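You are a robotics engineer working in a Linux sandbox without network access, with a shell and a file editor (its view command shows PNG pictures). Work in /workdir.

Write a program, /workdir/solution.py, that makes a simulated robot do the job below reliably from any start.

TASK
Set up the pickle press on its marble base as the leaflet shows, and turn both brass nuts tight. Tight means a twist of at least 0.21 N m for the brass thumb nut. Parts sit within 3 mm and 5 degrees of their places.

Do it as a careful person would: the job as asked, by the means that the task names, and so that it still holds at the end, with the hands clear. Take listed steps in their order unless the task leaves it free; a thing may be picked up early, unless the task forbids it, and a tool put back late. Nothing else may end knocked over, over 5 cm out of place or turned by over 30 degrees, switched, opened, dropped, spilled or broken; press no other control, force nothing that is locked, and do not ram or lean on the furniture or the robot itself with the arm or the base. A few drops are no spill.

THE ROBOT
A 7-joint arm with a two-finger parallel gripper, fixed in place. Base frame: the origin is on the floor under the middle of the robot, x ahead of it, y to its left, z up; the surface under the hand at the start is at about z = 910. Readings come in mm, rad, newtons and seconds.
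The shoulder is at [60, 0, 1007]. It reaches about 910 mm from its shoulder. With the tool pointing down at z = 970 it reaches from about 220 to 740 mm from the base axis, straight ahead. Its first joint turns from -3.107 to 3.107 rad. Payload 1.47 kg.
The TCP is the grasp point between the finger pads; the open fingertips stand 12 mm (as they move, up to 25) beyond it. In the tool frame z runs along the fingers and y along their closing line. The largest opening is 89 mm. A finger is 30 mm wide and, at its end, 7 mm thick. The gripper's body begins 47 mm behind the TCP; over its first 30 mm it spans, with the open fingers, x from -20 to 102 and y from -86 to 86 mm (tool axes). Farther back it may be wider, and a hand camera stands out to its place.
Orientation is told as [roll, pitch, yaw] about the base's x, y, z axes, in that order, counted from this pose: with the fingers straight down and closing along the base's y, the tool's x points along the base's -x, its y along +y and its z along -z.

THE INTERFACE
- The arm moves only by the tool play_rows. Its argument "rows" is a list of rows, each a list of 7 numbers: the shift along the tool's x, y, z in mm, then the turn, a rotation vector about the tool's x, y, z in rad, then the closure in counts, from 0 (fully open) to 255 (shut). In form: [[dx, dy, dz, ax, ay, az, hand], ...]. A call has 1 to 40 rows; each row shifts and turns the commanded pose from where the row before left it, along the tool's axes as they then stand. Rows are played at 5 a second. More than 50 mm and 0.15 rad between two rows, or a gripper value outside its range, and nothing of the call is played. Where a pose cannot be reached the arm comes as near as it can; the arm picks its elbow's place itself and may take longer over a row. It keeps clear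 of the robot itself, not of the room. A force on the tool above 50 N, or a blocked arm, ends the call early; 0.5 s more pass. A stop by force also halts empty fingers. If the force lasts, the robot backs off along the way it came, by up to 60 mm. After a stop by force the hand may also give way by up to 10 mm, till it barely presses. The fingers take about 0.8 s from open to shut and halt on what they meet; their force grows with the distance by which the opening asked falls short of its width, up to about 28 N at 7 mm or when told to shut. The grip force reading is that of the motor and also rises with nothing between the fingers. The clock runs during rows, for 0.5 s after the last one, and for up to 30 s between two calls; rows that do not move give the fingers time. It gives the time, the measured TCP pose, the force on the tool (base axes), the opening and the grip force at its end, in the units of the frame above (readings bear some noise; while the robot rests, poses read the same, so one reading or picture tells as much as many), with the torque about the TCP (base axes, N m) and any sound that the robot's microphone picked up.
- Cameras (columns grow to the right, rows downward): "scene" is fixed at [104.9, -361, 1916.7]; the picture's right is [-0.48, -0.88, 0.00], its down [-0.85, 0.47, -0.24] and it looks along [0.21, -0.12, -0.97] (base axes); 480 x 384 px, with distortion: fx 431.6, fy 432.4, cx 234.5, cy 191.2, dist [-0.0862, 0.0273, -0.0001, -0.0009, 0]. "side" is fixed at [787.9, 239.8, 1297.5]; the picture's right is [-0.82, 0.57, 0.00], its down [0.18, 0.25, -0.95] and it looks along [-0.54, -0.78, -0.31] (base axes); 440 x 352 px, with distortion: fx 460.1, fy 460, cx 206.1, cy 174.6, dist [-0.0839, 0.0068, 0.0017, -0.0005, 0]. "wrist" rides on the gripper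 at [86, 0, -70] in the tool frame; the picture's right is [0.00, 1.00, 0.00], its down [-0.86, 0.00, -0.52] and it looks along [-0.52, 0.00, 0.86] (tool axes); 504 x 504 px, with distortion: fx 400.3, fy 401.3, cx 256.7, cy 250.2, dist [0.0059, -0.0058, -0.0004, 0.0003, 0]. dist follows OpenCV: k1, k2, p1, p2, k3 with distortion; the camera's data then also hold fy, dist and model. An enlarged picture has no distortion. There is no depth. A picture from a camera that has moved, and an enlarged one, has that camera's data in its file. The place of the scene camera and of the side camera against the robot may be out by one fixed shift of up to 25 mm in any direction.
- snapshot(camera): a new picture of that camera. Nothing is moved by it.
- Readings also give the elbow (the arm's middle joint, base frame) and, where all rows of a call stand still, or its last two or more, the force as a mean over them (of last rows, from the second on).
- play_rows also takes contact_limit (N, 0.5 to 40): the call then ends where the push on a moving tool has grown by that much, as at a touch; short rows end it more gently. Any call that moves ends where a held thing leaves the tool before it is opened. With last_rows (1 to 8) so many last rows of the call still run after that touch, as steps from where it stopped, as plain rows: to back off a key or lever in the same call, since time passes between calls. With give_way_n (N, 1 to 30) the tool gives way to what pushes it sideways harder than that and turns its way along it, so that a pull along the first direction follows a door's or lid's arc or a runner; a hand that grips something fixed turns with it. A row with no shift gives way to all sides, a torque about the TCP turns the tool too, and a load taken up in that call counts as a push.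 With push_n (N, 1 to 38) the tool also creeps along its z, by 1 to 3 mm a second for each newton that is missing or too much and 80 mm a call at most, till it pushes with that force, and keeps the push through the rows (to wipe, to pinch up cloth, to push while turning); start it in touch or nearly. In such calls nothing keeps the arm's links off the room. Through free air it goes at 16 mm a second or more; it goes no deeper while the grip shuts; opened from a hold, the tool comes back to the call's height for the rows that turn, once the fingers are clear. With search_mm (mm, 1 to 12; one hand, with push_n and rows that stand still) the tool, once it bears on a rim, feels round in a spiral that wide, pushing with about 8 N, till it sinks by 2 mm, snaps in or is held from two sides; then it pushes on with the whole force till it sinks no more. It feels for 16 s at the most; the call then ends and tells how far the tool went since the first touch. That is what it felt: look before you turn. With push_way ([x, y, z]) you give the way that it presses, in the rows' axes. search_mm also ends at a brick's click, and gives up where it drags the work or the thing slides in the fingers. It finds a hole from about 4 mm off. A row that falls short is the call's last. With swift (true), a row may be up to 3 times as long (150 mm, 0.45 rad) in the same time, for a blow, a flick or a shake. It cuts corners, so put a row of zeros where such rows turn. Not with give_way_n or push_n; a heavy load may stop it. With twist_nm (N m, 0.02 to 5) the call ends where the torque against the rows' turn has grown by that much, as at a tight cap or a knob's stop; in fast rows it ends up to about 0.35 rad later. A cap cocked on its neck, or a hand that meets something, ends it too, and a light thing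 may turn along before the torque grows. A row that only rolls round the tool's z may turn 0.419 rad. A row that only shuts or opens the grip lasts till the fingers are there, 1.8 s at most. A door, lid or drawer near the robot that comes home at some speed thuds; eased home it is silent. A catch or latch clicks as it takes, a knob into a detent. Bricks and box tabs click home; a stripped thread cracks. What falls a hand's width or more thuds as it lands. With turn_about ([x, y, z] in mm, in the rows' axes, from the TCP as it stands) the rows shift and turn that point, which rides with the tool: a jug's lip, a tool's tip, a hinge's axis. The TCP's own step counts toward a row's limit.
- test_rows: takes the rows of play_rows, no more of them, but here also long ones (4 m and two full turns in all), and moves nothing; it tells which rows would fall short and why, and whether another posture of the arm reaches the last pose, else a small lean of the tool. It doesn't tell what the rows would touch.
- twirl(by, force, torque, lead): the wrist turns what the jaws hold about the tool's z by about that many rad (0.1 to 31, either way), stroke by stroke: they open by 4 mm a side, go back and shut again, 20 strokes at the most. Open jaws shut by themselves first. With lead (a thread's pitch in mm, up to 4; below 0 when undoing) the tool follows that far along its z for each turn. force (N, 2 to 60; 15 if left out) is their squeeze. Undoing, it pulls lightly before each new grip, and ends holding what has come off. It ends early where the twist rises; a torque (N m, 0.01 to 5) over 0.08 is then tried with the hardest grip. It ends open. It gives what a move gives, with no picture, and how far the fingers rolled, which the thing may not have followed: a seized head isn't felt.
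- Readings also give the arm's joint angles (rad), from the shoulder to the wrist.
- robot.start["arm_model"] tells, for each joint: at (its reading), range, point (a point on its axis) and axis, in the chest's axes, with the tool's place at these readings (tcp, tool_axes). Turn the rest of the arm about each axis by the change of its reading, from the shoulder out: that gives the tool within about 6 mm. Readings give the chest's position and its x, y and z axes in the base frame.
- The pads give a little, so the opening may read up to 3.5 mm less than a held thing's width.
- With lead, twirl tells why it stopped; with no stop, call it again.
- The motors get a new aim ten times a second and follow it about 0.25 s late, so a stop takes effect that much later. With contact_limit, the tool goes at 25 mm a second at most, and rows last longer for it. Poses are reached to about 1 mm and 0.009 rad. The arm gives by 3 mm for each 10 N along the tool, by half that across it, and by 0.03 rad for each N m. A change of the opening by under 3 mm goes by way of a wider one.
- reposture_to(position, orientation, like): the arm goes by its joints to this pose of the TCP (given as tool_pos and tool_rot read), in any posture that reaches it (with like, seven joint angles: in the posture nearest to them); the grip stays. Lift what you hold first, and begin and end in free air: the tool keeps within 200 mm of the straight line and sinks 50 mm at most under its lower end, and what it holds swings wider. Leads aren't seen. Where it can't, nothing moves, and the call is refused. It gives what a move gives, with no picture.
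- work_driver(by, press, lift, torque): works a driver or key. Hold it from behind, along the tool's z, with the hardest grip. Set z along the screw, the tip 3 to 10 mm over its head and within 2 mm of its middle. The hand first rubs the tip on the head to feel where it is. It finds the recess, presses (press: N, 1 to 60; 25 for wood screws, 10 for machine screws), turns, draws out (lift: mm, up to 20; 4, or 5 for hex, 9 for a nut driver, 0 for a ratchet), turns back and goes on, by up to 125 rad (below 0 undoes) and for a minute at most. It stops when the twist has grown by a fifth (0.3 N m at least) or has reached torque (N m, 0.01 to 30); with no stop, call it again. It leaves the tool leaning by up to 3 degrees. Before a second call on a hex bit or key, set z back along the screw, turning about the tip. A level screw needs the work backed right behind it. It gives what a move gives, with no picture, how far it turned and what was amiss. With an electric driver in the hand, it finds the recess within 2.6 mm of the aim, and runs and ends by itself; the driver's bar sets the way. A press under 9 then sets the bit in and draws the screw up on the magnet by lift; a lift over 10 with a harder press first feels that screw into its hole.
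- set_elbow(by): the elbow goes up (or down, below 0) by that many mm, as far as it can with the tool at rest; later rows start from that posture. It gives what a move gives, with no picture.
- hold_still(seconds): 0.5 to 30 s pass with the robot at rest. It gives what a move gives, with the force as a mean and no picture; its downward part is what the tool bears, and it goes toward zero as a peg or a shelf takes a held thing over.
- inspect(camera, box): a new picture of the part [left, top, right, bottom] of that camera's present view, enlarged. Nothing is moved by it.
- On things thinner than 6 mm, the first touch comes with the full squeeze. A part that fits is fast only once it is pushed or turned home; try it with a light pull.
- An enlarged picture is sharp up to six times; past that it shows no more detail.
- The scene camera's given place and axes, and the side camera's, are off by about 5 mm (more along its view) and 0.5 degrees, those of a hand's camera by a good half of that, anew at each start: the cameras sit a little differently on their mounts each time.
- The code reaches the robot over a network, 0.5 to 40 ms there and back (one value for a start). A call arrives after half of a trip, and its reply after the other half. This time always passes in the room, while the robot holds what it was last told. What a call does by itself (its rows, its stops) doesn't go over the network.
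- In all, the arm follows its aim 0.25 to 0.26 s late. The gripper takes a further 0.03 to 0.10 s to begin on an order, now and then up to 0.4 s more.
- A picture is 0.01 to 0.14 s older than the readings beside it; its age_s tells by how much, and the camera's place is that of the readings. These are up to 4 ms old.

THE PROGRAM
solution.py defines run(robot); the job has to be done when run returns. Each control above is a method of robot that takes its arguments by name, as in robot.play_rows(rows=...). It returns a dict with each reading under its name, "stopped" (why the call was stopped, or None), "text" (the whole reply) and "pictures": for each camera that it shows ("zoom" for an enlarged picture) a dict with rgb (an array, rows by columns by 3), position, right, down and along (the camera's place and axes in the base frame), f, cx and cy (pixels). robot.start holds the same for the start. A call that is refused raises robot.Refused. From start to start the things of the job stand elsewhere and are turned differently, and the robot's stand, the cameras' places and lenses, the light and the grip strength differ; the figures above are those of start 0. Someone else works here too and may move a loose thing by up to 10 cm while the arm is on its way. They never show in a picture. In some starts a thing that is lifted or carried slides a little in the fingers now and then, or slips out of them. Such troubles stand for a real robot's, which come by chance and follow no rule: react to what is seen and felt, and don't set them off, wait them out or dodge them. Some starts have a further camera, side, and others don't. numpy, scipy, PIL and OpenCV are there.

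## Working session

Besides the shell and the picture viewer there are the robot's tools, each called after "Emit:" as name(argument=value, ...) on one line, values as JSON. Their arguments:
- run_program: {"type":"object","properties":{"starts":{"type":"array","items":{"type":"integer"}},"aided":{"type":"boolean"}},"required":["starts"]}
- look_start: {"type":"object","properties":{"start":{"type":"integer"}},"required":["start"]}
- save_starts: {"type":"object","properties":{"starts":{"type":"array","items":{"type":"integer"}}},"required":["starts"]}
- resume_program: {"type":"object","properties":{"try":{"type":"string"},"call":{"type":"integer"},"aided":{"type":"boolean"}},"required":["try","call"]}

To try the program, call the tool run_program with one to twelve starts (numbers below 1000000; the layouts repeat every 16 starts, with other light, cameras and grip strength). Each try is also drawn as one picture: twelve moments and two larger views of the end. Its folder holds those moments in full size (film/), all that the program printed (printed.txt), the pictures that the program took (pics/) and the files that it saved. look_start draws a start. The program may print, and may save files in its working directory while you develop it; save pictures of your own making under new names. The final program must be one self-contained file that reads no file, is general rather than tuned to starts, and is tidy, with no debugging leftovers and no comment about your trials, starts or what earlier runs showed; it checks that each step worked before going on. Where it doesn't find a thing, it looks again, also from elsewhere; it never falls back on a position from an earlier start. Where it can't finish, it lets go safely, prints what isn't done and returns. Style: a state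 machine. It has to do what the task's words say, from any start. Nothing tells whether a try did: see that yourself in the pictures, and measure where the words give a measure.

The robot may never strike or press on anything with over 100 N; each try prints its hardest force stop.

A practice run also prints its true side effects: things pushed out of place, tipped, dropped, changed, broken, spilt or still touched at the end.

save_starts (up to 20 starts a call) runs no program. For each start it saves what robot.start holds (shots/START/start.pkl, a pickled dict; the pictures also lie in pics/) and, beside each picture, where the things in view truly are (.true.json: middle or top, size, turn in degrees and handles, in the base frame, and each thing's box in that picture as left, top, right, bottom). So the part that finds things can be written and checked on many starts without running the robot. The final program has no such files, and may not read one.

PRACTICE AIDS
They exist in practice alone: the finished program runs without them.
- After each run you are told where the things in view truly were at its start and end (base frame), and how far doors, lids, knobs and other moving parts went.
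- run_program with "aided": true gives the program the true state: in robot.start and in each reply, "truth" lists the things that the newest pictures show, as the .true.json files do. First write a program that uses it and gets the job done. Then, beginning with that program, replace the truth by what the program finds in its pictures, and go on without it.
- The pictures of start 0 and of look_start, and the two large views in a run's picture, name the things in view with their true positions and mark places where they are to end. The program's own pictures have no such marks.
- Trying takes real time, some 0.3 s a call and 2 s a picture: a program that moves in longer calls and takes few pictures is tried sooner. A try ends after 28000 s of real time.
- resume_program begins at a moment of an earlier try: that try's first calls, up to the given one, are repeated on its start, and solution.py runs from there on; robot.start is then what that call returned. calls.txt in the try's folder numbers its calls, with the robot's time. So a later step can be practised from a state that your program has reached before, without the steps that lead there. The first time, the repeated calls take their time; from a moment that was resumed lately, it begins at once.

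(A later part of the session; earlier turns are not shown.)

View /workdir/o.png

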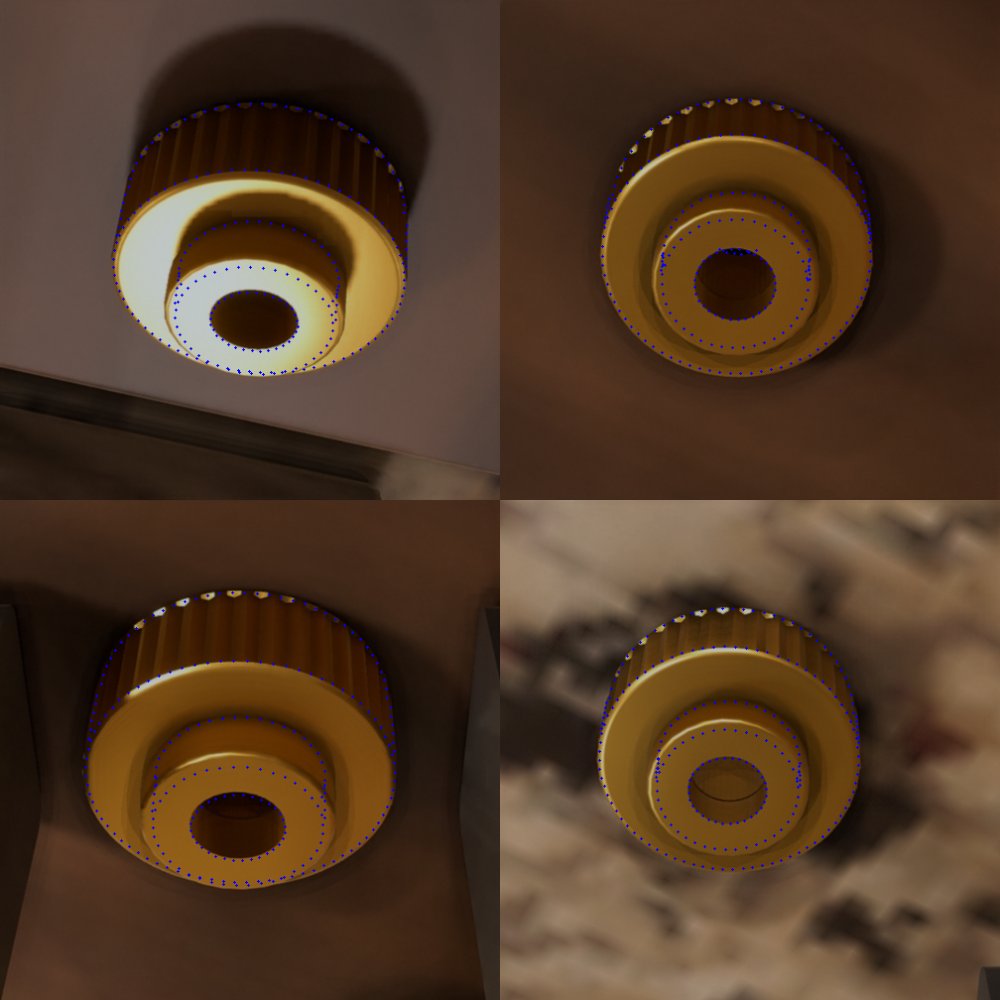

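```bash
cd /workdir && wc -l src/*.py && cat src/a_geom.py
```

```text
  219 src/a_geom.py
  422 src/b_vision.py
  279 src/c_motion.py
  129 src/d_grasp.py
  615 src/e_job.py
 1664 total
"""Sets up the pickle press on its marble base and turns both brass nuts tight.

Units are mm, rad and N. A "frame" is a 4 x 4 transform; a part's frame has its origin in the middle
of its foot and z along its axis. A "pose" of the hand is [x, y, z, roll, pitch, yaw] as the robot
reads it, with the yaw unwrapped so that it tells the wrist joint's turn.
"""
from dataclasses import dataclass, field
from functools import lru_cache
from itertools import product

import cv2
import numpy as np
from scipy import ndimage
from scipy.optimize import least_squares
from scipy.spatial.transform import Rotation

rad = np.radians
UP = np.array([0., 0., 1.])
COUNTER = 910.
SHOULDER = np.array([60., 0., 1007.])
TOOL_DOWN = np.diag([-1., 1., -1.])
FULL_OPENING = 88.9


class Trouble(Exception):
    """A step did not go as planned."""


# ---------------------------------------------------------------- geometry

def unit(v):
    return v / np.maximum(np.linalg.norm(v, axis=-1, keepdims=True), 1e-9)


def frame(origin=(0, 0, 0), turn=(0, 0, 0)):
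    T = np.eye(4)
    T[:3, :3] = Rotation.from_rotvec(turn).as_matrix()
    T[:3, 3] = origin
    return T


def about(point, turn):
    return frame(point, turn) @ frame(-np.asarray(point))


def apply(T, points):
    return np.asarray(points) @ T[:3, :3].T + T[:3, 3]


def invert(T):
    return np.linalg.inv(T)


def angle(T):
    return Rotation.from_matrix(T[:3, :3]).magnitude()


def tilt(T):
    return np.arccos(np.clip(T[2, 2], -1, 1))


def heading(T):
    return np.arctan2(T[1, 0], T[0, 0])


def span(low, high, step):
    return np.linspace(low, high, int(np.ceil((high - low) / step)) + 1)


def grid(*axes):
    return np.stack(np.meshgrid(*axes, indexing='ij'), -1).reshape(-1, len(axes))


def circle(radius, z, step, x=0.):
    a = span(0, 2 * np.pi, min(step / max(radius, 1e-3), 0.8))[:-1]
    return np.c_[x + radius * np.cos(a), radius * np.sin(a), np.full_like(a, z)]


class Tube:
    """An upright cylinder, hollow if it has an inner radius; its radii are less by taper at its foot."""

    def __init__(self, outer, low, high, inner=0., x=0., taper=0.):
        self.outer, self.low, self.high, self.inner, self.x = outer, low, high, inner, x
        self.slope = taper / (high - low)

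    def distance(self, p):
        r = np.hypot(p[..., 0] - self.x, p[..., 1]) + self.slope * (self.high - p[..., 2])
        d = np.maximum(r - self.outer, np.maximum(self.low - p[..., 2], p[..., 2] - self.high))
        return np.maximum(d, self.inner - r) if self.inner else d

    def surface(self, step):
        rings = [(r, z) for r in span(self.inner, self.outer, step) for z in (self.low, self.high)]
        rings += [(r, z) for r in (self.inner, self.outer) if r for z in span(self.low, self.high, step)[1:-1]]
        return np.vstack([circle(max(r - self.slope * (self.high - z), 0), z, step, self.x) for r, z in rings])


class Box:
    def __init__(self, xs, ys, zs):
        self.low, self.high = np.sort(np.array([xs, ys, zs], float)).T

    def distance(self, p):
        d = np.maximum(self.low - p, p - self.high)
        return np.maximum(d[..., 0], np.maximum(d[..., 1], d[..., 2]))

    def surface(self, step):
        p = grid(*[span(a, b, step) for a, b in zip(self.low, self.high)])
        return p[self.distance(p) > -1e-6]

    def edges(self):
        corners = grid(*zip(self.low, self.high))
        return [(a, b) for a in corners for b in corners if (a < b).sum() == 1 and (a <= b).all()]


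def tip_length(opening):
    """How far the fingertips stand beyond the TCP."""
    return np.sqrt(55 ** 2 - (35.465 - (FULL_OPENING - opening) / 2) ** 2) - 30.04


def hand_solids(opening):
    """The fingers, the gripper's body, the camera and the wrist, in the tool frame."""
    y, tip = opening / 2, tip_length(opening)
    solids = [Box((-20, 20), (-54, 54), (-80, -47)), Box((-40, 40), (-54, 54), (-165, -80)),
              Box((-62, -40), (-25, 25), (-137, -93)), Box((40, 72), (-12, 12), (-135, -70)),
              Box((72, 104), (-16, 16), (-100, -53)), Tube(52, -290, -165)]
    for s in (-1, 1):
        solids += [Box((-15, 15), (s * y, s * (y + 7)), (tip - 40, tip)),
                   Box((-8, 8), (s * (y + 7), s * (y + 13.5)), (tip - 40, tip - 9)),
                   Box((-16, 16), (s * y, s * (y + 27)), (tip - 55, tip - 36)),
                   Box((-20, 20), (s * y, s * min(y + 50, 86)), (-75, tip - 55))]
    return solids


# ---------------------------------------------------------------- the parts

@dataclass(eq=False)
class Kind:
    """Shape and look of a part."""
    name: str
    solids: list                 # the first one bears the part's colour
    colour: tuple                # mean and spread of log(R/G), log(B/G) and brightness, against the counter
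    circles: list = ()           # visible round edges: radius, z, x
    bead: tuple = ()             # a rolled rim: its radius, its z and half its thickness
    limbs: list = ()             # round sides seen in outline: radius and z at both ends, x
    step: float = 2.             # distance between points along its edges

    @property
    def round(self):
        return isinstance(self.solids[0], Tube)

    @property
    def height(self):
        return self.surface(6)[:, 2].max()

    @property
    def radius(self):
        return np.linalg.norm(self.surface(6)[:, :2], axis=1).max()

    @lru_cache(maxsize=None)
    def surface(self, step):
        points = np.vstack([s.surface(step) for s in self.solids])
        return points[np.min([s.distance(points) for s in self.solids], 0) > -0.01]

    def nearest(self, T, other):
        """Of the frames in which the part looks as it does at T, the one most like the other."""
        turn = invert(T) @ other
        spin = np.arctan2(turn[1, 0] - turn[0, 1], turn[0, 0] + turn[1, 1])
        return T @ frame(turn=UP * (spin if self.round else np.pi * np.round(spin / np.pi)))

    def edges(self, eye):
        """Points on the part's edges and the edges' directions, for a camera at eye (part frame)."""
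        points, along = [], []
        for r, z, x in self.circles:
            points.append(circle(r, z, min(self.step, r / 5), x))
            along.append(np.cross(UP, points[-1] - [x, 0, z]) / r)
        for side in (1, -1) if self.bead else ():
            core = circle(*self.bead[:2], self.step)
            along.append(unit(np.cross(UP, core)))
            points.append(core + side * self.bead[2] * unit(np.cross(along[-1], core - eye)))
        lines = [] if self.round else self.solids[0].edges()
        for r0, z0, r1, z1, x in self.limbs:
            grazing = (r0 + (r1 - r0) * (eye[2] - z0) / (z1 - z0)) / max(np.hypot(eye[0] - x, eye[1]), 1e-3)
            if grazing < 0.95:
                for a in np.arctan2(eye[1], eye[0] - x) + np.array([-1, 1]) * np.arccos(grazing):
                    lines.append([np.array([x + r * np.cos(a), r * np.sin(a), z]) for r, z in ((r0, z0), (r1, z1))])
        for a, b in lines:
            length = np.linalg.norm(b - a)
            points.append(a + np.outer(span(1, length - 1, self.step), b - a) / length)
            along.append(np.tile((b - a) / length, (len(points[-1]), 1)))
        return np.vstack(points), np.vstack(along)


POST_X = 86.
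WOOD = ((0.15, -0.235, 0.1), (0.045, 0.06, 0.3))
BASE = Kind('marble base',
            [Box((-109.8, 109.8), (-72.4, 72.4), (2, 23.5)), Tube(55, 23.5, 28, 49.5)]
            + [Tube(r, 23.5, top, x=x) for r, top in ((7.5, 125), (4, 150)) for x in (-POST_X, POST_X)],
            ((-0.13, 0.165, 0.45), (0.035, 0.04, 0.4)),
            circles=[(49.4, 27.8, 0), (55.2, 28, 0)] + [(r, z, x) for r, z in ((7.4, 124.8), (3.1, 150))
                                                        for x in (-POST_X, POST_X)],
            limbs=[(*limb, x) for limb in ((7.45, 26, 7.45, 124), (3.95, 126, 3.95, 148)) for x in (-POST_X, POST_X)],
            step=4)
DISH = Kind('drip dish', [Tube(62.5, 4.7, 9.2, 49), Tube(48, 0, 4.7), Tube(65, 4.7, 24, 62, taper=2.7)],
            ((-0.37, 0.42, 0.), (0.11, 0.09, 0.55)),
            circles=[(59.8, 11.6, 0), (48.9, 9.7, 0), (47, 5.2, 0), (62.1, 5.2, 0)], bead=(63.1, 23.6, 1.5), step=3)
BASKET = Kind('cucumber basket', [Tube(43, 40, 44), Tube(45.1, 0, 66, 43.4), Tube(44, 0, 40)],
              ((-0.24, -0.2, 0.5), (0.045, 0.09, 0.4)),
              circles=[(45.7, 1.5, 0), (44.3, 43.6, 0)], bead=(44.95, 65.9, 1.4),
              limbs=[(45.7, 2, 45.7, 62, 0)], step=2.5)
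PLATE = Kind('pressing plate', [Tube(42, 0, 11), Tube(10, 11, 37)], WOOD,
             circles=[(41.9, 10.7, 0), (42, 1.7, 0), (8, 37, 0)], limbs=[(10, 13, 10, 33, 0)])
BLOCK = Kind('pressing block', [Tube(21, 28, 40), Tube(21, 0, 28, 11)],
             ((-0.46, -0.15, -0.2), (0.09, 0.07, 0.45)),
             circles=[(20.7, 39.3, 0), (20.8, 0.3, 0), (11, 0, 0)], limbs=[(21, 2, 21, 38, 0)], step=1.5)
BAR = Kind('cross bar', [Box((-107.8, 107.8), (-15.9, 15.9), (0.2, 17.9))], WOOD,
           circles=[(4.95, z, x) for z in (0.2, 17.9) for x in (-POST_X, POST_X)], step=3)
NUT = Kind('thumb nut', [Tube(15, 6, 16, 4.2), Tube(8, 0, 6, 4.2)],
           ((0.19, -0.84, 0.), (0.1, 0.19, 0.6)),
           circles=[(14.65, 16, 0), (4.5, 16, 0), (14.75, 6.1, 0), (7.8, 0, 0), (4.3, 0, 0), (8.1, 5.9, 0)],
           limbs=[(14.9, 7, 14.9, 15, 0), (8, 0, 8, 6, 0)], step=1.2)
```

```bash
cd /workdir && cat src/b_vision.py
```

```text
# ---------------------------------------------------------------- pictures

def sample(image, uv):
    uv = np.asarray(uv, np.float32).reshape(-1, uv.shape[-2], 2)
    return cv2.remap(image, uv, None, cv2.INTER_LINEAR, borderMode=cv2.BORDER_CONSTANT)


def log_colour(rgb):
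    c = np.log(cv2.GaussianBlur(rgb.astype(np.float32), (0, 0), 0.9) + 6)
    return np.dstack([c[..., 0] - c[..., 1], c[..., 2] - c[..., 1], c[..., 1]])


def counter_colour(pictures):
    """A camera's colour of the speckled counter, against which all other colours are told."""
    speckled = []
    for picture in pictures:
        c = log_colour(picture['rgb'])
        detail = np.abs(c[..., 2] - cv2.GaussianBlur(c[..., 2], (0, 0), 3))
        busy = cv2.medianBlur(np.uint8(np.clip(detail * 600, 0, 255)), 21)
        speckled.append(c[(busy >= np.percentile(busy, 70)) & (c[..., 0] > 0.1) & (c[..., 2] > 3.3)])
    return np.median(np.vstack(speckled), 0)


def told_frame(picture):
    """The frame of a camera as its picture's data give it."""
    camera = np.eye(4)
    camera[:3] = np.stack([picture[k] for k in ('right', 'down', 'along', 'position')], 1)
    return camera


class View:
    """A picture with its camera's geometry, the counter's colour in it, and the hand (solids, frame) that it shows."""

    def __init__(self, picture, camera, counter=None, hand=None):
        self.rgb, self.counter, self.hand = picture['rgb'], counter, hand
        self.axes, self.eye = camera[:3, :3], camera[:3, 3]
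        self.K = np.array([[picture['f'], 0, picture['cx']], [0, picture.get('fy', picture['f']), picture['cy']],
                           [0, 0, 1]], float)
        self.dist = np.array(picture.get('dist', np.zeros(5)), float)
        self.cache = {}

    def project(self, points):
        c = (points - self.eye) @ self.axes
        depth = np.maximum(c[..., 2], 1.)
        x, y = np.clip(c[..., 0] / depth, -1.2, 1.2), np.clip(c[..., 1] / depth, -1.2, 1.2)
        if self.dist.any():
            k1, k2, p1, p2, k3 = self.dist
            r = x * x + y * y
            gain = 1 + r * (k1 + r * (k2 + r * k3))
            x, y = x * gain + 2 * p1 * x * y + p2 * (r + 2 * x * x), y * gain + p1 * (r + 2 * y * y) + 2 * p2 * x * y
        return np.stack([x * self.K[0, 0] + self.K[0, 2], y * self.K[1, 1] + self.K[1, 2]], -1)

    def sweep(self, image, points, shifts):
        """An image's values where the points appear, for each of these shifts of them."""
        c, s, uv = (np.float32(a).T for a in ((points - self.eye) @ self.axes, shifts @ self.axes, self.project(points)))
        depth, f = np.maximum(c[2] + s[2, :, None], 1), np.float32(self.K.diagonal())
        u, v = ((f[i] * c[i] + f[i] * s[i, :, None]) / depth + (uv[i] - f[i] * c[i] / c[2]) for i in (0, 1))
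        return cv2.remap(image, u, v, cv2.INTER_LINEAR, borderMode=cv2.BORDER_CONSTANT)

    def rays(self, uv):
        flat = cv2.undistortPoints(np.float64(uv).reshape(-1, 1, 2), self.K, self.dist).reshape(-1, 2)
        return unit(np.c_[flat, np.ones(len(flat))] @ self.axes.T)

    def on_counter(self, uv):
        rays = self.rays(uv)
        return self.eye + rays * ((COUNTER - self.eye[2]) / rays[:, 2:])

    def pixel(self, point):
        """The size of a pixel at this point."""
        return max((point - self.eye) @ self.axes[:, 2], 30) / self.K[0, 0]

    def frames(self, points, border=3):
        uv = self.project(points)
        return ((uv > border) & (uv < np.array(self.rgb.shape[1::-1]) - 1 - border)).all(-1)

    def sees(self, points, own, others):
        """Which points lie in the picture and are hidden neither by their own part nor by others."""
        seen = self.frames(points)

        def hide(solids, T, starts, ways, steps, margin):
            local = apply(invert(T), starts[seen, None] + ways[seen, None] * steps[:, None])
            seen[seen] = ~np.any([(s.distance(local) < margin).any(1) for s in solids], 0)

        ways, steps = unit(self.eye - points), np.r_[1.5:30:1.5, 30:200:4]
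        steps = steps[steps < np.linalg.norm(self.eye - points, axis=1).mean()]
        hide(*own, points, ways, steps, -0.4)
        for solids, T in others:
            hide(solids, T, points, ways, steps[1:], 0.8)
        if self.hand:
            far = min(np.linalg.norm(self.eye - points, axis=1).min(), 150)
            hide(*self.hand, np.broadcast_to(self.eye, points.shape), -ways, np.arange(55, far, 3.), 1.)
            hide(*self.hand, points, ways, steps[1:20], 0.8)
        return seen

    def likeness(self, kind, tolerance):
        """How well each pixel's colour fits the part, from 0 to 1."""
        if (kind, tolerance) not in self.cache:
            mean, spread = np.float32(kind.colour)
            misfit = (((log_colour(self.rgb) - self.counter - mean) / spread / tolerance) ** 2).sum(-1)
            self.cache[kind, tolerance] = np.float32(1 / (1 + misfit ** 3))
        return self.cache[kind, tolerance]

    def edge_field(self, blur):
        """Each pixel's edge direction as a doubled angle, scaled by the squared contrast, and that contrast."""
        blur = 0.7 * 1.3 ** max(0, round(np.log(blur / 0.7) / np.log(1.3)))
        if blur not in self.cache:
            r, g, b = cv2.split(cv2.GaussianBlur(self.rgb.astype(np.float32), (0, 0), blur))
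            level = cv2.GaussianBlur(r + g + b, (0, 0), 4 * blur + 4) / 3 + 15
            image = np.dstack([(r + g + b) / 3, 1.5 * (r - g), 1.5 * (b - g)])
            gy, gx = np.gradient(image, axis=(0, 1)) * (np.float32(2.5 * np.hypot(blur, 1)) / level[..., None])
            self.cache[blur] = np.dstack([(gx * gx - gy * gy).sum(-1), (2 * gx * gy).sum(-1), (gx * gx + gy * gy).sum(-1)])
        return self.cache[blur]


class Outline:
    """The edges and the coloured skin that a part shows in one view, in the part's frame."""

    def __init__(self, kind, T, view, others, thin=1):
        self.kind, self.view = kind, view
        points, along = (a[::thin] for a in kind.edges(apply(invert(T), view.eye)))
        skin = kind.solids[0].surface(kind.step * 3)
        skin = skin[::max(1, len(skin) * thin // 400)]
        seen = view.sees(apply(T, np.vstack([points, skin])), (kind.solids, T), others)
        self.points, self.along = points[seen[:len(points)]], along[seen[:len(points)]]
        self.skin = skin[seen[len(points):]]
        self.pixel = view.pixel(apply(T, UP * kind.height / 2))

    def placed(self, T):
        """The edge points, the directions across the edges, and those directions in the picture as doubled angles."""
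        points = apply(T, self.points)
        across = unit(np.cross(points - self.view.eye, self.along @ T[:3, :3].T))
        t = unit(self.view.project(points + self.along @ T[:3, :3].T * 0.2) - self.view.project(points))
        return points, across, np.c_[t[:, 1] ** 2 - t[:, 0] ** 2, -2 * t[:, 0] * t[:, 1]]

    def colour(self, T, shifts):
        if not len(self.skin):
            return np.zeros(len(shifts))
        return self.view.sweep(self.view.likeness(self.kind, 3.2), apply(T, self.skin), shifts).mean(1)

    def rough_scores(self, T, shifts, blur):
        """How well the part fits the picture at each of these shifts."""
        points, _, angle = self.placed(T)
        (cos, sin), f = np.float32(angle).T, self.view.sweep(self.view.edge_field(blur / self.pixel), points, shifts)
        return ((f[..., 0] * cos + f[..., 1] * sin) / (f[..., 2] + 0.01)).mean(1) + 0.5 * self.colour(T, shifts)

    def nearest_edges(self, T, window):
        """For each edge point: how far across lies the picture's edge, and how clear it is (0 to 1)."""
        points, across, angle = self.placed(T)
        window = max(window, 1.5 * self.pixel)
        offsets = np.linspace(-1.5 * window, 1.5 * window, 31)
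        f = sample(self.view.edge_field(max(window / 6, 0.1) / self.pixel),
                   self.view.project(points[:, None] + across[:, None] * offsets[:, None]))
        strength = np.sqrt(np.maximum((f[..., :2] * angle[:, None]).sum(-1), 0))
        left, middle, right = strength[:, :-2], strength[:, 1:-1], strength[:, 2:]
        worth = (middle >= np.maximum(left, right)) * middle / (middle + 0.1) * np.exp(-0.5 * (offsets[1:-1] / window) ** 2)
        at = np.arange(len(points)), worth.argmax(1)
        shift = 0.5 * (left[at] - right[at]) / np.minimum(left[at] - 2 * middle[at] + right[at], -1e-6)
        found = offsets[1:-1][at[1]] + np.clip(shift, -1, 1) * (offsets[1] - offsets[0])
        return points, across, found, (worth[at] > 0) * middle[at] ** 2 / (middle[at] ** 2 + 0.05 ** 2)


FLAT = [8, 8, 0.1, 0.0005, 0.0005, 0.05]     # the slack of a thing that can only slide on the counter
STILL = [0.4, 0.4, 0.1, 0.0005, 0.0005, 0.003]


@dataclass
class Fit:
    T: np.ndarray
    edges: float = 0.            # share of the part's visible edges that the pictures show
    colour: float = 0.           # share of its visible skin that has its colour
    size: int = 1                # how many points of its edges are visible

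    @property
    def score(self):
        return self.edges + 0.5 * min(self.colour, 0.8)

    @property
    def merit(self):
        """The score by which different stances compare: the one that explains more of the picture is better."""
        return self.score + 0.4 * np.log(self.size)

    @property
    def good(self):
        return self.edges > (0.6 if self.colour > 0.15 else 0.76)

    @property
    def sure(self):
        return self.good and self.edges > 0.73


def best_of(*fits):
    return max(fits, key=lambda fit: (fit.good, fit.score))


def outlines(kind, T, views, others, thin=1):
    return [o for o in (Outline(kind, T, v, others, thin) for v in views) if len(o.points) * thin >= 24]


def refine(kind, T, views, others, slack, axes=np.eye(3), windows=(3, 2, 1.2, 0.7, 0.5)):
    """Pulls a part's frame onto the pictures' edges. slack: how far it may shift and turn along these axes."""
    moved, shown = np.zeros(6), []
    for i, window in enumerate(windows):
        if i in (0, 2):
            shown = outlines(kind, T, views, others)
        if not shown:
            return Fit(T)
        middle = apply(T, UP * kind.height / 2)
        points, across, found, clear = map(np.concatenate, zip(*[o.nearest_edges(T, window) for o in shown]))
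        noise = np.concatenate([np.full(len(o.points), np.hypot(0.15, 0.6 * o.pixel)) for o in shown])
        J = np.c_[across @ axes, np.cross(points - middle, across) @ axes]
        prior, step = 1 / np.square(slack), np.zeros(6)
        for _ in range(5):
            weight = 0.1 * clear / noise ** 2 / (1 + ((found - J @ step) / np.maximum(noise, window / 4)) ** 2)
            step = np.linalg.solve((J.T * weight) @ J + np.diag(prior), (J.T * weight) @ found - prior * moved)
        moved += step
        T = frame(middle + axes @ step[:3], axes @ step[3:]) @ frame(-middle) @ T
    hits = clear / (1 + ((found - J @ step) / (2.5 * noise)) ** 4)
    colour = np.average([o.colour(T, np.zeros((1, 3)))[0] for o in shown], weights=[len(o.points) for o in shown])
    return Fit(T, hits.sum() / (len(hits) + 8), colour, len(hits))


def search(kind, seeds, shifts, views, others, slack, axes=np.eye(3)):
    """Tries each seed frame at each shift, and refines the most promising ones."""
    tried = []
    for T in seeds:
        shown = outlines(kind, T, views, others, thin=2)
        if shown:
            scores = np.average([o.rough_scores(T, shifts, 0.45 * kind.step) for o in shown], 0,
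                                [len(o.points) for o in shown])
            for _ in range(4 if len(seeds) == 1 else 2 if len(seeds) < 9 else 1):
                peak = scores.argmax()
                tried.append((scores[peak], frame(shifts[peak]) @ T))
                scores[np.linalg.norm(shifts - shifts[peak], axis=1) < 1.6 * kind.step] = -1
    tried.sort(key=lambda t: -t[0])
    fits = [refine(kind, T, views, others, slack, axes) for score, T in tried[:5 + len(seeds) // 8]
            if score > 0.6 * tried[0][0]]
    return max(fits, key=lambda fit: fit.merit, default=Fit(seeds[0]))


def follow(kind, guesses, shifts, view, others, tight, slack, axes=np.eye(3)):
    """Fits a part near the first of these frames. It keeps within the tight slack unless the picture speaks against that."""
    def refined(T):
        return refine(kind, T, [view], others, slack, axes)

    still = refine(kind, guesses[0], [view], others, tight, axes)
    if still.edges > 0.87:
        return still
    best = best_of(search(kind, guesses[:1], shifts, [view], others, slack, axes), *map(refined, guesses))
    nearer = 2.5 * unit(view.eye - best.T[:3, 3])    # depth is the hardest to tell
    for step in () if kind is BASE else (nearer, -nearer):
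        while (other := refined(frame(step) @ best.T)).score > best.score + 0.01:
            best = other
    return best if best.score > still.score + 0.04 else still


def stances(kind, yaw, fallen):
    """Families of turns (yaw, pitch, roll) in which a part may rest, each with whether it then lies askew."""
    if kind.round:
        around = np.arange(0, 360, 15)
        families = [([(0, 0, 0)], False), ([(0, 180, 0)], False), (grid(around, [90], [0]), False),
                    (grid(around[::2], [12, 25, 40], [0]), True), (grid(around[::2], [62, 118, 141, 162], [0]), True)]
    else:
        families = [(grid([-3, -1, 1, 3], [0], [0]), False), (grid([-3, -1, 1, 3], [0], [90]), False),
                    (grid([-4, 0, 4], [-24, -16, -10, -5, 0, 5, 10, 16, 24], [-25, 0, 25, 90]), True)]
    return [(rad(turns) + [yaw, 0, 0], askew) for turns, askew in families[:None if fallen else 1]]


def resting(kind, turn, spot, support):
    """The frame of a part that rests, so turned, on a surface, with its middle over the spot."""
    T = frame(turn=Rotation.from_euler('ZYX', turn).as_rotvec())
    lowest = 0. if kind is BASE else apply(T, kind.surface(6))[:, 2].min()
    return frame(np.r_[spot - apply(T, UP * kind.height / 2)[:2], support - lowest]) @ T


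def candidates(kind, views, middle, supports):
    """Spots around middle where the pictures show a patch of the part's colour and size: (spot, yaw, support)."""
    cell, body = 3., kind.solids[0]
    xs = np.arange(-560, 561, cell)
    cells = grid(middle[0] + xs, middle[1] + xs, [0.]).reshape(len(xs), len(xs), 3)
    near = np.arange(-int(kind.radius / cell) - 5, int(kind.radius / cell) + 6) * cell
    top = body.surface(6)[:, 2].max()
    yaws = [0.] if kind.round else rad(np.arange(0, 180, 6))
    best = np.full(cells.shape[:2], -1.)
    which = np.zeros(cells.shape[:2] + (2,))
    for support in COUNTER + np.array(supports):
        points = cells + UP * (support + top - 3)
        shown = [v.frames(points) for v in views]
        likeness = sum(sample(v.likeness(kind, 2.2), v.project(points)) for v in views) / (np.sum(shown, 0) + 0.3)
        for yaw in yaws:
            local = apply(frame(turn=UP * -yaw), grid(near, near, [0.])).reshape(len(near), len(near), 3)
            d = np.hypot(*local.T[:2]) - body.outer if kind.round else body.distance(local + UP * top / 2)
            inside, around = d < -1, (d > 4) & (d < 14)
            response = cv2.filter2D(np.float32(likeness), -1, inside / inside.sum() - 0.8 * around / around.sum())
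            which[response > best] = yaw, support
            best = np.maximum(best, response)
    peaks = np.argwhere((best == ndimage.maximum_filter(best, 11)) & (best > 0.06))
    peaks = sorted(map(tuple, peaks), key=lambda at: -best[at])[:5]
    return [(cells[at][:2], *which[at]) for at in peaks]


def clearest(views, point, count):
    """The views that show a point largest."""
    showing = [v for v in views if v.sees(point[None], ([], np.eye(4)), [])[0] and v.frames(point, 25)]
    return sorted(showing, key=lambda v: np.linalg.norm(v.eye - point))[:count]


def find(kind, views, middle, others, taken=(), fallen=False, supports=(0, 12, 22)):
    """The best fit of a part anywhere in these views, away from the spots that are taken.

    supports: the heights above the counter on which it may rest; fallen: whether it may lie in any way.
    """
    spots = [c for c in candidates(kind, views, middle, [0] if kind is BASE else supports)
             if all(np.linalg.norm(c[0] - t[:2]) > 20 for t in taken)]
    reach = (51, 9) if kind is BAR else (21, 21) if kind.radius > 44 else (9, 9)
    shifts = grid(*[span(-r, r, 0.75 * kind.step) for r in reach], [0.])
    best = Fit(np.eye(4))
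    for spot, yaw, support in spots[:3 if fallen else 5]:
        near = clearest(views, np.r_[spot, support + kind.height / 2], 3 if fallen else 4)
        sight = np.mean([unit(v.eye - np.r_[spot, support]) for v in near] + [UP * 1e-3], 0)
        levels = [0.] if kind is BASE else span(0, 24, 4) - min(support - COUNTER, 12 if support > COUNTER + 24 else 24)
        tried = (apply(frame(turn=UP * yaw), shifts) + np.outer(levels, sight / sight[2])[:, None]).reshape(-1, 3)
        fits = []
        for turns, askew in stances(kind, yaw, fallen):
            slack = FLAT if kind is BASE else [10, 10, 8] + ([0.3] * 3 if askew else [0.01, 0.01, 0.2])
            fit = search(kind, [resting(kind, turn, spot, support) for turn in turns], tried, near, others, slack)
            fits.append((fit.good, fit.merit - 0.04 * askew, fit))
        best = best_of(best, max(fits, key=lambda entry: entry[:2])[2])
        if best.sure:
            break
    return best


# ---------------------------------------------------------------- the camera's mount and the room

def match_pictures(pictures):
    """Pairs of pixels that show the same speck in two pictures: (first, second, its pixels, the other's)."""
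    sift = cv2.SIFT_create(contrastThreshold=0.008)
    found = [sift.detectAndCompute(cv2.cvtColor(p['rgb'], cv2.COLOR_RGB2GRAY), None) for p in pictures]
    pixels = [np.array([k.pt for k in keys]) - 0.25 for keys, _ in found]
    matches = []
    for i in range(len(pictures)):
        for j in range(i):
            pairs = np.array([(a.queryIdx, a.trainIdx) for a, b in cv2.BFMatcher().knnMatch(found[i][1], found[j][1], 2)
                              if a.distance < 0.8 * b.distance])
            if len(pairs) >= 10:
                matches.append((i, j, pixels[i][pairs[:, 0]], pixels[j][pairs[:, 1]]))
    return matches


def calibrate(shots, matches, mount):
    """The camera's true frame in the tool frame: with it the counter's specks lie still from picture to picture."""
    def apart(change, pairs):
        views = [View(picture, T @ mount @ frame(change[:3], change[3:])) for picture, (_, T) in shots]
        return [(views[i].on_counter(a) - views[j].on_counter(b))[:, :2] for i, j, a, b in pairs]

    change = np.zeros(6)
    for limit in (14, 4, 1.5):
        kept = []
        for (i, j, a, b), gap in zip(matches, apart(change, matches)):
            flat = np.linalg.norm(gap, axis=1) < limit
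            if flat.sum() >= 25:
                kept.append((i, j, *(c[flat][::1 + flat.sum() // 200] for c in (a, b))))
        if len(kept) < 4:
            raise Trouble('the counter shows too little to check the hand camera against')
        change = least_squares(lambda c: np.concatenate(apart(c, kept)).ravel(), change, loss='soft_l1',
                               f_scale=limit / 4, x_scale=[1, 1, 1, .003, .003, .003]).x
    return mount @ frame(change[:3], change[3:])


def bare_counter(views, cells):
    """Which of these cells at the counter's height show the same specks from two sides, so that nothing covers them."""
    def local(image):
        return cv2.GaussianBlur(image, (0, 0), 2.5)

    patterns = []
    for view in views:
        plan = sample(cv2.GaussianBlur(log_colour(view.rgb)[..., 2], (0, 0), 0.7), view.project(cells))
        detail = (plan - local(plan)) * ndimage.binary_erosion(view.frames(cells), iterations=5)
        patterns.append(detail / np.sqrt(local(detail ** 2) + 0.0002))
    agreement = np.max([local(a * patterns[j]) for i, a in enumerate(patterns) for j in range(i)
                        if np.linalg.norm(views[i].eye - views[j].eye) > 90], 0)
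    bare = ndimage.binary_opening(cv2.GaussianBlur(agreement, (0, 0), 3) > 0.6, iterations=8)
    return ndimage.binary_erosion(ndimage.binary_fill_holes(bare) & ndimage.binary_closing(bare, iterations=6), iterations=3)


def triangulate(views, matches):
    cloud = []
    for i, j, first, second in matches:
        a, b, apart = views[i].rays(first), views[j].rays(second), views[j].eye - views[i].eye
        c = np.minimum((a * b).sum(1), 0.9999)
        s, t = (a @ apart - c * (b @ apart)) / (1 - c * c), (c * (a @ apart) - b @ apart) / (1 - c * c)
        p, q = views[i].eye + a * s[:, None], views[j].eye + b * t[:, None]
        sure = (np.linalg.norm(p - q, axis=1) < 2) & (c < np.cos(rad(8))) & (s > 100) & (t > 100)
        cloud.append((p + q)[sure] / 2)
    return np.vstack(cloud)


def steep_planes(cloud, clear):
    """Walls and the standing leaflet, as (normal, offset); the points in clear lie in front of them all."""
    cloud = cloud[cloud[:, 2] > COUNTER + 25]
    cloud = cloud[np.unique(np.round(cloud / 6), axis=0, return_index=True)[1]]
    planes, dice = [], np.random.default_rng(0)
    while len(cloud) >= 12 and len(planes) < 5:
        a, b, c = cloud[dice.integers(len(cloud), size=(3, 4000))]
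        normals = unit(np.cross(b - a, c - a))
        normals *= np.sign(((SHOULDER - a) * normals).sum(1))[:, None]
        offsets = (a * normals).sum(1)
        fit = (np.abs(normals[:, 2] - 0.25) < 0.35) & ((clear @ normals.T - offsets).min(0) > 20)
        on = (np.abs(cloud @ normals.T - offsets) < 3) & fit
        on = on[:, on.sum(0).argmax()]
        if on.sum() < 12:
            break
        middle = cloud[on].mean(0)
        normal = np.linalg.svd(cloud[on] - middle, full_matrices=False)[2][2]
        if abs(normal[2]) < 0.1:
            normal = np.r_[np.linalg.svd((cloud[on] - middle)[:, :2], full_matrices=False)[2][1], 0]
        normal *= np.sign((SHOULDER - middle) @ normal)
        planes.append((normal, middle @ normal))
        cloud = cloud[((cloud - middle) @ normal > 12) & ~on]
    return planes
```

```bash
cd /workdir && cat src/c_motion.py
```

```text
# ---------------------------------------------------------------- poses, reach and free space

CAMERA = np.array([86., 0., -70.])
CAMERA_AXES = np.array([[0., 1., 0.], [-0.856, 0., -0.517], [-0.517, 0., 0.856]]).T
EASY_REACH, FULL_REACH = 641., 647.
STEEP = rad(35)                  # from this pitch on, the fingers must point across the arm's line


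def bearing(p):
    return np.arctan2(p[..., 1], p[..., 0] - SHOULDER[0])


def to_frames(poses):
    poses = np.asarray(poses, float)
    T = np.zeros(poses.shape[:-1] + (4, 4))
    T[..., :3, :3] = Rotation.from_euler('xyz', poses[..., 3:]).as_matrix() @ TOOL_DOWN
    T[..., :3, 3], T[..., 3, 3] = poses[..., :3], 1
    return T


def to_pose(T, near_yaw=None):
    """The pose of a hand frame, with the yaw inside the wrist's range or nearest to near_yaw."""
    pose = np.r_[T[:3, 3], Rotation.from_matrix(T[:3, :3] @ TOOL_DOWN).as_euler('xyz')]
    near_yaw = bearing(pose) + np.pi if near_yaw is None else near_yaw
    pose[5] = near_yaw + (pose[5] - near_yaw + np.pi) % (2 * np.pi) - np.pi
    return pose


def raised(pose, by):
    return pose + [0, 0, by, 0, 0, 0]


def stretch(poses):
    """The distance from the shoulder to the arm's wrist centre."""
    T = to_frames(poses)
    z = T[..., :3, 2]
    wrist = T[..., :3, 3] - 246.8 * z - SHOULDER
    return np.linalg.norm(wrist - 76 * unit(wrist - z * (wrist * z).sum(-1, keepdims=True)), axis=-1)


def reachable(poses, reach=EASY_REACH, spare=0.):
    """Which poses the arm can take. spare narrows the range of the steep ones, by so many degrees and twice as many mm."""
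    poses = np.asarray(poses)
    twist = np.abs(poses[..., 5] - bearing(poses) - np.pi)
    across = (np.abs(twist - np.pi / 2) < rad(30 - spare)) & (np.linalg.norm(poses[..., :2] - SHOULDER[:2], axis=-1) > 280 + 2 * spare)
    return ((stretch(poses) < reach) & (twist < rad(168)) & (np.hypot(poses[..., 0], poses[..., 1]) > 260)
            & ((poses[..., 4] < STEEP) | across))


def line(start, end, step):
    """Poses from start to end; a turn counts as the way that a point 100 mm out goes."""
    length = np.linalg.norm((end - start) * [1, 1, 1, 100, 100, 100])
    return np.linspace(start, end, int(np.ceil(length / step)) + 1)


@lru_cache(maxsize=None)
def hand_points(opening):
    solids = hand_solids(opening)
    return np.vstack([s.surface(16) for s in solids[:6]] + [s.surface(6) for s in solids[6:]])


CELL, CELLS = 2., 680


def map_cells(middle):
    """The centres of the cells into which the counter around middle is divided."""
    xs = CELL * (np.arange(CELLS) - CELLS // 2)
    return grid(middle[0] + xs, middle[1] + xs, [COUNTER]).reshape(CELLS, CELLS, 3)


class Room:
    """The height of everything on the counter, from known parts and walls, and where the counter is bare."""

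    def __init__(self, middle, planes, bare, parts):
        cells = map_cells(middle)
        self.corner, height = cells[0, 0, :2], cells[..., 2].copy()
        for normal, offset in planes:
            height = np.maximum(height, np.minimum((offset - cells[..., :2] @ normal[:2]) / max(normal[2], 1e-3), 2000))
        for part in parts:
            points = apply(part.T, part.kind.surface(2))
            np.maximum.at(height, self.cells(points), points[:, 2])
        self.maps, self.bare = {0: np.float32(height)}, bare & (height == COUNTER)

    def covered(self, points):
        """The share of these points that are lower than a board's top where the counter is not known to be bare."""
        low = points[points[:, 2] < COUNTER + 14]
        return 1 - self.bare[self.cells(low)].mean() if len(low) else 0.

    def cells(self, points):
        at = np.clip(((points[..., :2] - self.corner) / CELL + 0.5).astype(int), 0, CELLS - 1)
        return at[..., 0], at[..., 1]

    def gaps(self, poses, body, margin):
        """How far a body (points in the tool frame) is above all that lies within margin of it, at each pose."""
        if margin not in self.maps:
            size = 2 * round(margin / CELL) + 1
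            self.maps[margin] = cv2.dilate(self.maps[0], cv2.getStructuringElement(cv2.MORPH_ELLIPSE, (size, size)))
        T = to_frames(np.atleast_2d(poses))
        points = body @ T[:, :3, :3].transpose(0, 2, 1) + T[:, None, :3, 3]
        return (points[..., 2] - self.maps[margin][self.cells(points)]).min(1)

    def clearance(self, poses, body):
        """The widest of some margins with which the body is free at all of these poses; 0 if it is not free."""
        widest = 0
        for margin in (2, 6, 12):
            if self.gaps(poses, body, margin).min() < 0.5:
                break
            widest = margin
        return widest

    def lowest(self, poses, body, floor, margin=12, above=20):
        """The lowest height of the TCP at which the body may travel through each pose."""
        poses = np.atleast_2d(poses)
        hanging = (to_frames(poses)[:, 2, :3] @ body.T).min(1)
        return np.maximum(poses[:, 2] + above - self.gaps(poses, body, margin), floor - hanging)

    def route(self, start, goal, body, floor):
        """The shortest free way by at most one waypoint, as legs of poses."""
        ring = [r * np.array([np.cos(a), np.sin(a)]) for r in np.arange(300, 661, 60)
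                for a in (bearing(start) + bearing(goal)) / 2 + rad(np.arange(-40, 41, 8))]
        vias = [(start + goal) / 2] + [np.r_[SHOULDER[:2] + p, start[2], start[3:] + share * (goal - start)[3:]]
                                       for p in ring for share in (0, 0.5, 1)]
        scale = np.array([1, 1, 0, 100, 100, 100])
        lengths = [np.linalg.norm((v - start) * scale) + np.linalg.norm((goal - v) * scale) for v in vias]
        best, best_cost = None, np.inf
        for i in np.argsort(lengths, kind='stable'):
            if lengths[i] + 1 >= best_cost:
                break
            first = line(start, vias[i], 10)
            poses = np.vstack([first, line(vias[i], goal, 10)[1:]])
            way = np.r_[0, np.cumsum(np.linalg.norm(np.diff(poses, axis=0) * scale, axis=1))]
            need = self.lowest(poses, body, floor)
            ends = np.minimum(way, way[-1] - way) < 22
            need[ends] = self.lowest(poses[ends], body, floor, margin=2)
            need[[0, -1]] = np.maximum(need[[0, -1]], [start[2], goal[2]])
            need = np.minimum(np.maximum.accumulate(need), np.maximum.accumulate(need[::-1])[::-1])
            poses[:, 2] = (need - np.abs(way[:, None] - way)).max(1)
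            cost = lengths[i] + 3 * (poses[:, 2].max() - max(start[2], goal[2]))
            if cost < best_cost and (reachable(poses) | ends & (stretch(poses) < FULL_REACH + 1)).all():
                best, best_cost = [poses[:1], poses[:len(first)], poses[len(first) - 1:], goal[None]], cost
        if best is None:
            raise Trouble('no free way leads there')
        return best


# ---------------------------------------------------------------- the robot

class Lost(Trouble):
    """The held part has left the fingers."""


class Blocked(Trouble):
    """The fingers did not get down around a part."""


class Arm:
    """The robot's controls, in terms of poses."""

    def __init__(self, robot):
        self.robot, self.reading = robot, robot.start
        self.aim = self.pose
        self.closure, self.holding = 0, False
        self.mount = invert(self.T) @ told_frame(robot.start['pictures']['wrist'])    # the camera in the tool frame
        self.counter = None                                                           # the counter's colour in it

    @property
    def pose(self):
        pose = np.r_[self.reading['tool_pos'], self.reading['tool_rot']]
        joints = self.reading['joint angles']
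        return to_pose(to_frames(pose), np.pi + joints[0] + joints[2] - joints[6])

    @property
    def T(self):
        return to_frames(self.pose)

    @property
    def opening(self):
        return float(np.clip(self.reading['width'], 0, FULL_OPENING))

    def call(self, control, **arguments):
        try:
            self.reading = getattr(self.robot, control)(**arguments)
        except self.robot.Refused as refusal:
            raise Trouble(f'the robot refused a move ({refusal})') from None
        stopped = self.reading['stopped'] or ''
        if self.holding and (self.opening < 1.5 or 'left the tool' in stopped):
            self.aim, self.holding = self.pose, False
            raise Lost('it slipped out of the fingers')
        return stopped

    def play(self, poses, **options):
        """Goes through the poses, a row each. Tells why the call was stopped, if it was."""
        for first in range(0, len(poses), 40):
            chunk = np.vstack([self.aim, poses[first:first + 40]])
            T = to_frames(chunk)
            rows = [[*map(float, s[:3, 3]), *map(float, Rotation.from_matrix(s[:3, :3]).as_rotvec()), self.closure]
                    for s in invert(T[:-1]) @ T[1:]]
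            stopped = self.call('play_rows', rows=rows, **options)
            self.aim = chunk[-1]
            if stopped or 'push_n' in options:
                self.aim = self.pose
                if "on the row's line" in stopped:
                    passed = np.linspace(chunk[:-1], chunk[1:], 12).reshape(-1, 6)
                    self.aim = passed[np.linalg.norm((passed - self.pose) * [1, 1, 1, 100, 100, 100], axis=1).argmin()]
                return stopped
            if np.linalg.norm((self.pose - self.aim) * [1, 1, 1, 200, 200, 200]) > 16:
                self.aim = self.pose
                raise Trouble('the arm fell short of a pose')
        return ''

    def follow(self, legs, step=35):
        """Goes along legs of poses through free air, pausing at the corners."""
        poses, last = [], self.aim
        for leg in legs:
            leg = np.vstack([last, leg])
            moves = np.diff(leg, axis=0)
            rows = np.maximum(np.linalg.norm(moves[:, :3], axis=1) / step, np.abs(moves[:, 3:]).sum(1) / 0.145)
            rows, last = np.r_[0, np.cumsum(rows + 1e-9)], leg[-1]
            if rows[-1] > 0.01:
                at = span(0, rows[-1], 1)[1:]
                poses += [*np.stack([np.interp(at, rows, column) for column in leg.T], 1), last]
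        if poses and self.play(np.array(poses)):
            raise Trouble('the hand met something on its way')

    def move(self, goal, step=15):
        self.follow([goal[None]], step)

    def settle(self, pose=None):
        """Brings the hand exactly to a pose nearby, and makes that the origin of later rows."""
        pose = self.aim if pose is None else pose
        turn = [float((a + np.pi) % (2 * np.pi) - np.pi) for a in pose[3:]]
        stopped = self.call('reposture_to', position=[float(c) for c in pose[:3]], orientation=turn,
                            like=[float(q) for q in self.reading['joint angles']])
        self.aim = self.pose if stopped else pose
        if stopped:
            raise Trouble('the hand met something on its way')

    def feel(self, goal, limit=3., step=4.):
        """Moves slowly towards goal. Tells whether a touch has stopped it."""
        return bool(self.play(np.vstack([line(self.aim, goal, step)[1:-1], goal]), contact_limit=limit))

    def set_opening(self, opening):
        self.closure, self.holding = round(255 * (1 - opening / FULL_OPENING)), False
        self.play(np.array([self.aim] * 2))

    def picture(self, points=None):
        """A picture from the hand's camera; with points, an enlarged one around them."""
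        if points is not None:
            whole = View(self.robot.start['pictures']['wrist'], self.T @ self.mount)
            uv, size = whole.project(points), min(whole.rgb.shape[:2])
            low, high = np.clip(uv.min(0), 0, size), np.clip(uv.max(0), 0, size)
            side = max((high - low).max(), size / 5)
            if side < 0.85 * size:
                corner = np.clip((low + high - side) / 2, 0, size - side)
                box = [int(c) for c in (*corner, *(corner + side))]
                return self.robot.inspect(camera='wrist', box=box)['pictures']['zoom']
        return self.robot.snapshot(camera='wrist')['pictures']['wrist']

    def shot(self, points=None):
        """A picture, and the hand (solids, frame) as it was then."""
        return self.picture(points), (hand_solids(self.opening), self.T)

    def view(self, shot):
        picture, hand = shot
        return View(picture, hand[1] @ self.mount, self.counter, hand)

    def look(self, points=None):
        return self.view(self.shot(points))


def viewpoint(target, yaw, lean, distance):
    """The pose from which the hand's camera looks at a target, at the nearest yaw that the wrist allows."""
    pose = np.r_[target, 0, -lean, yaw]
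    for _ in range(4):
        pose[5] = np.clip(pose[5], bearing(pose) + rad(16), bearing(pose) + rad(344))
        pose[:3] += target - apply(to_frames(pose), CAMERA + distance * CAMERA_AXES[:, 2])
    return pose
```

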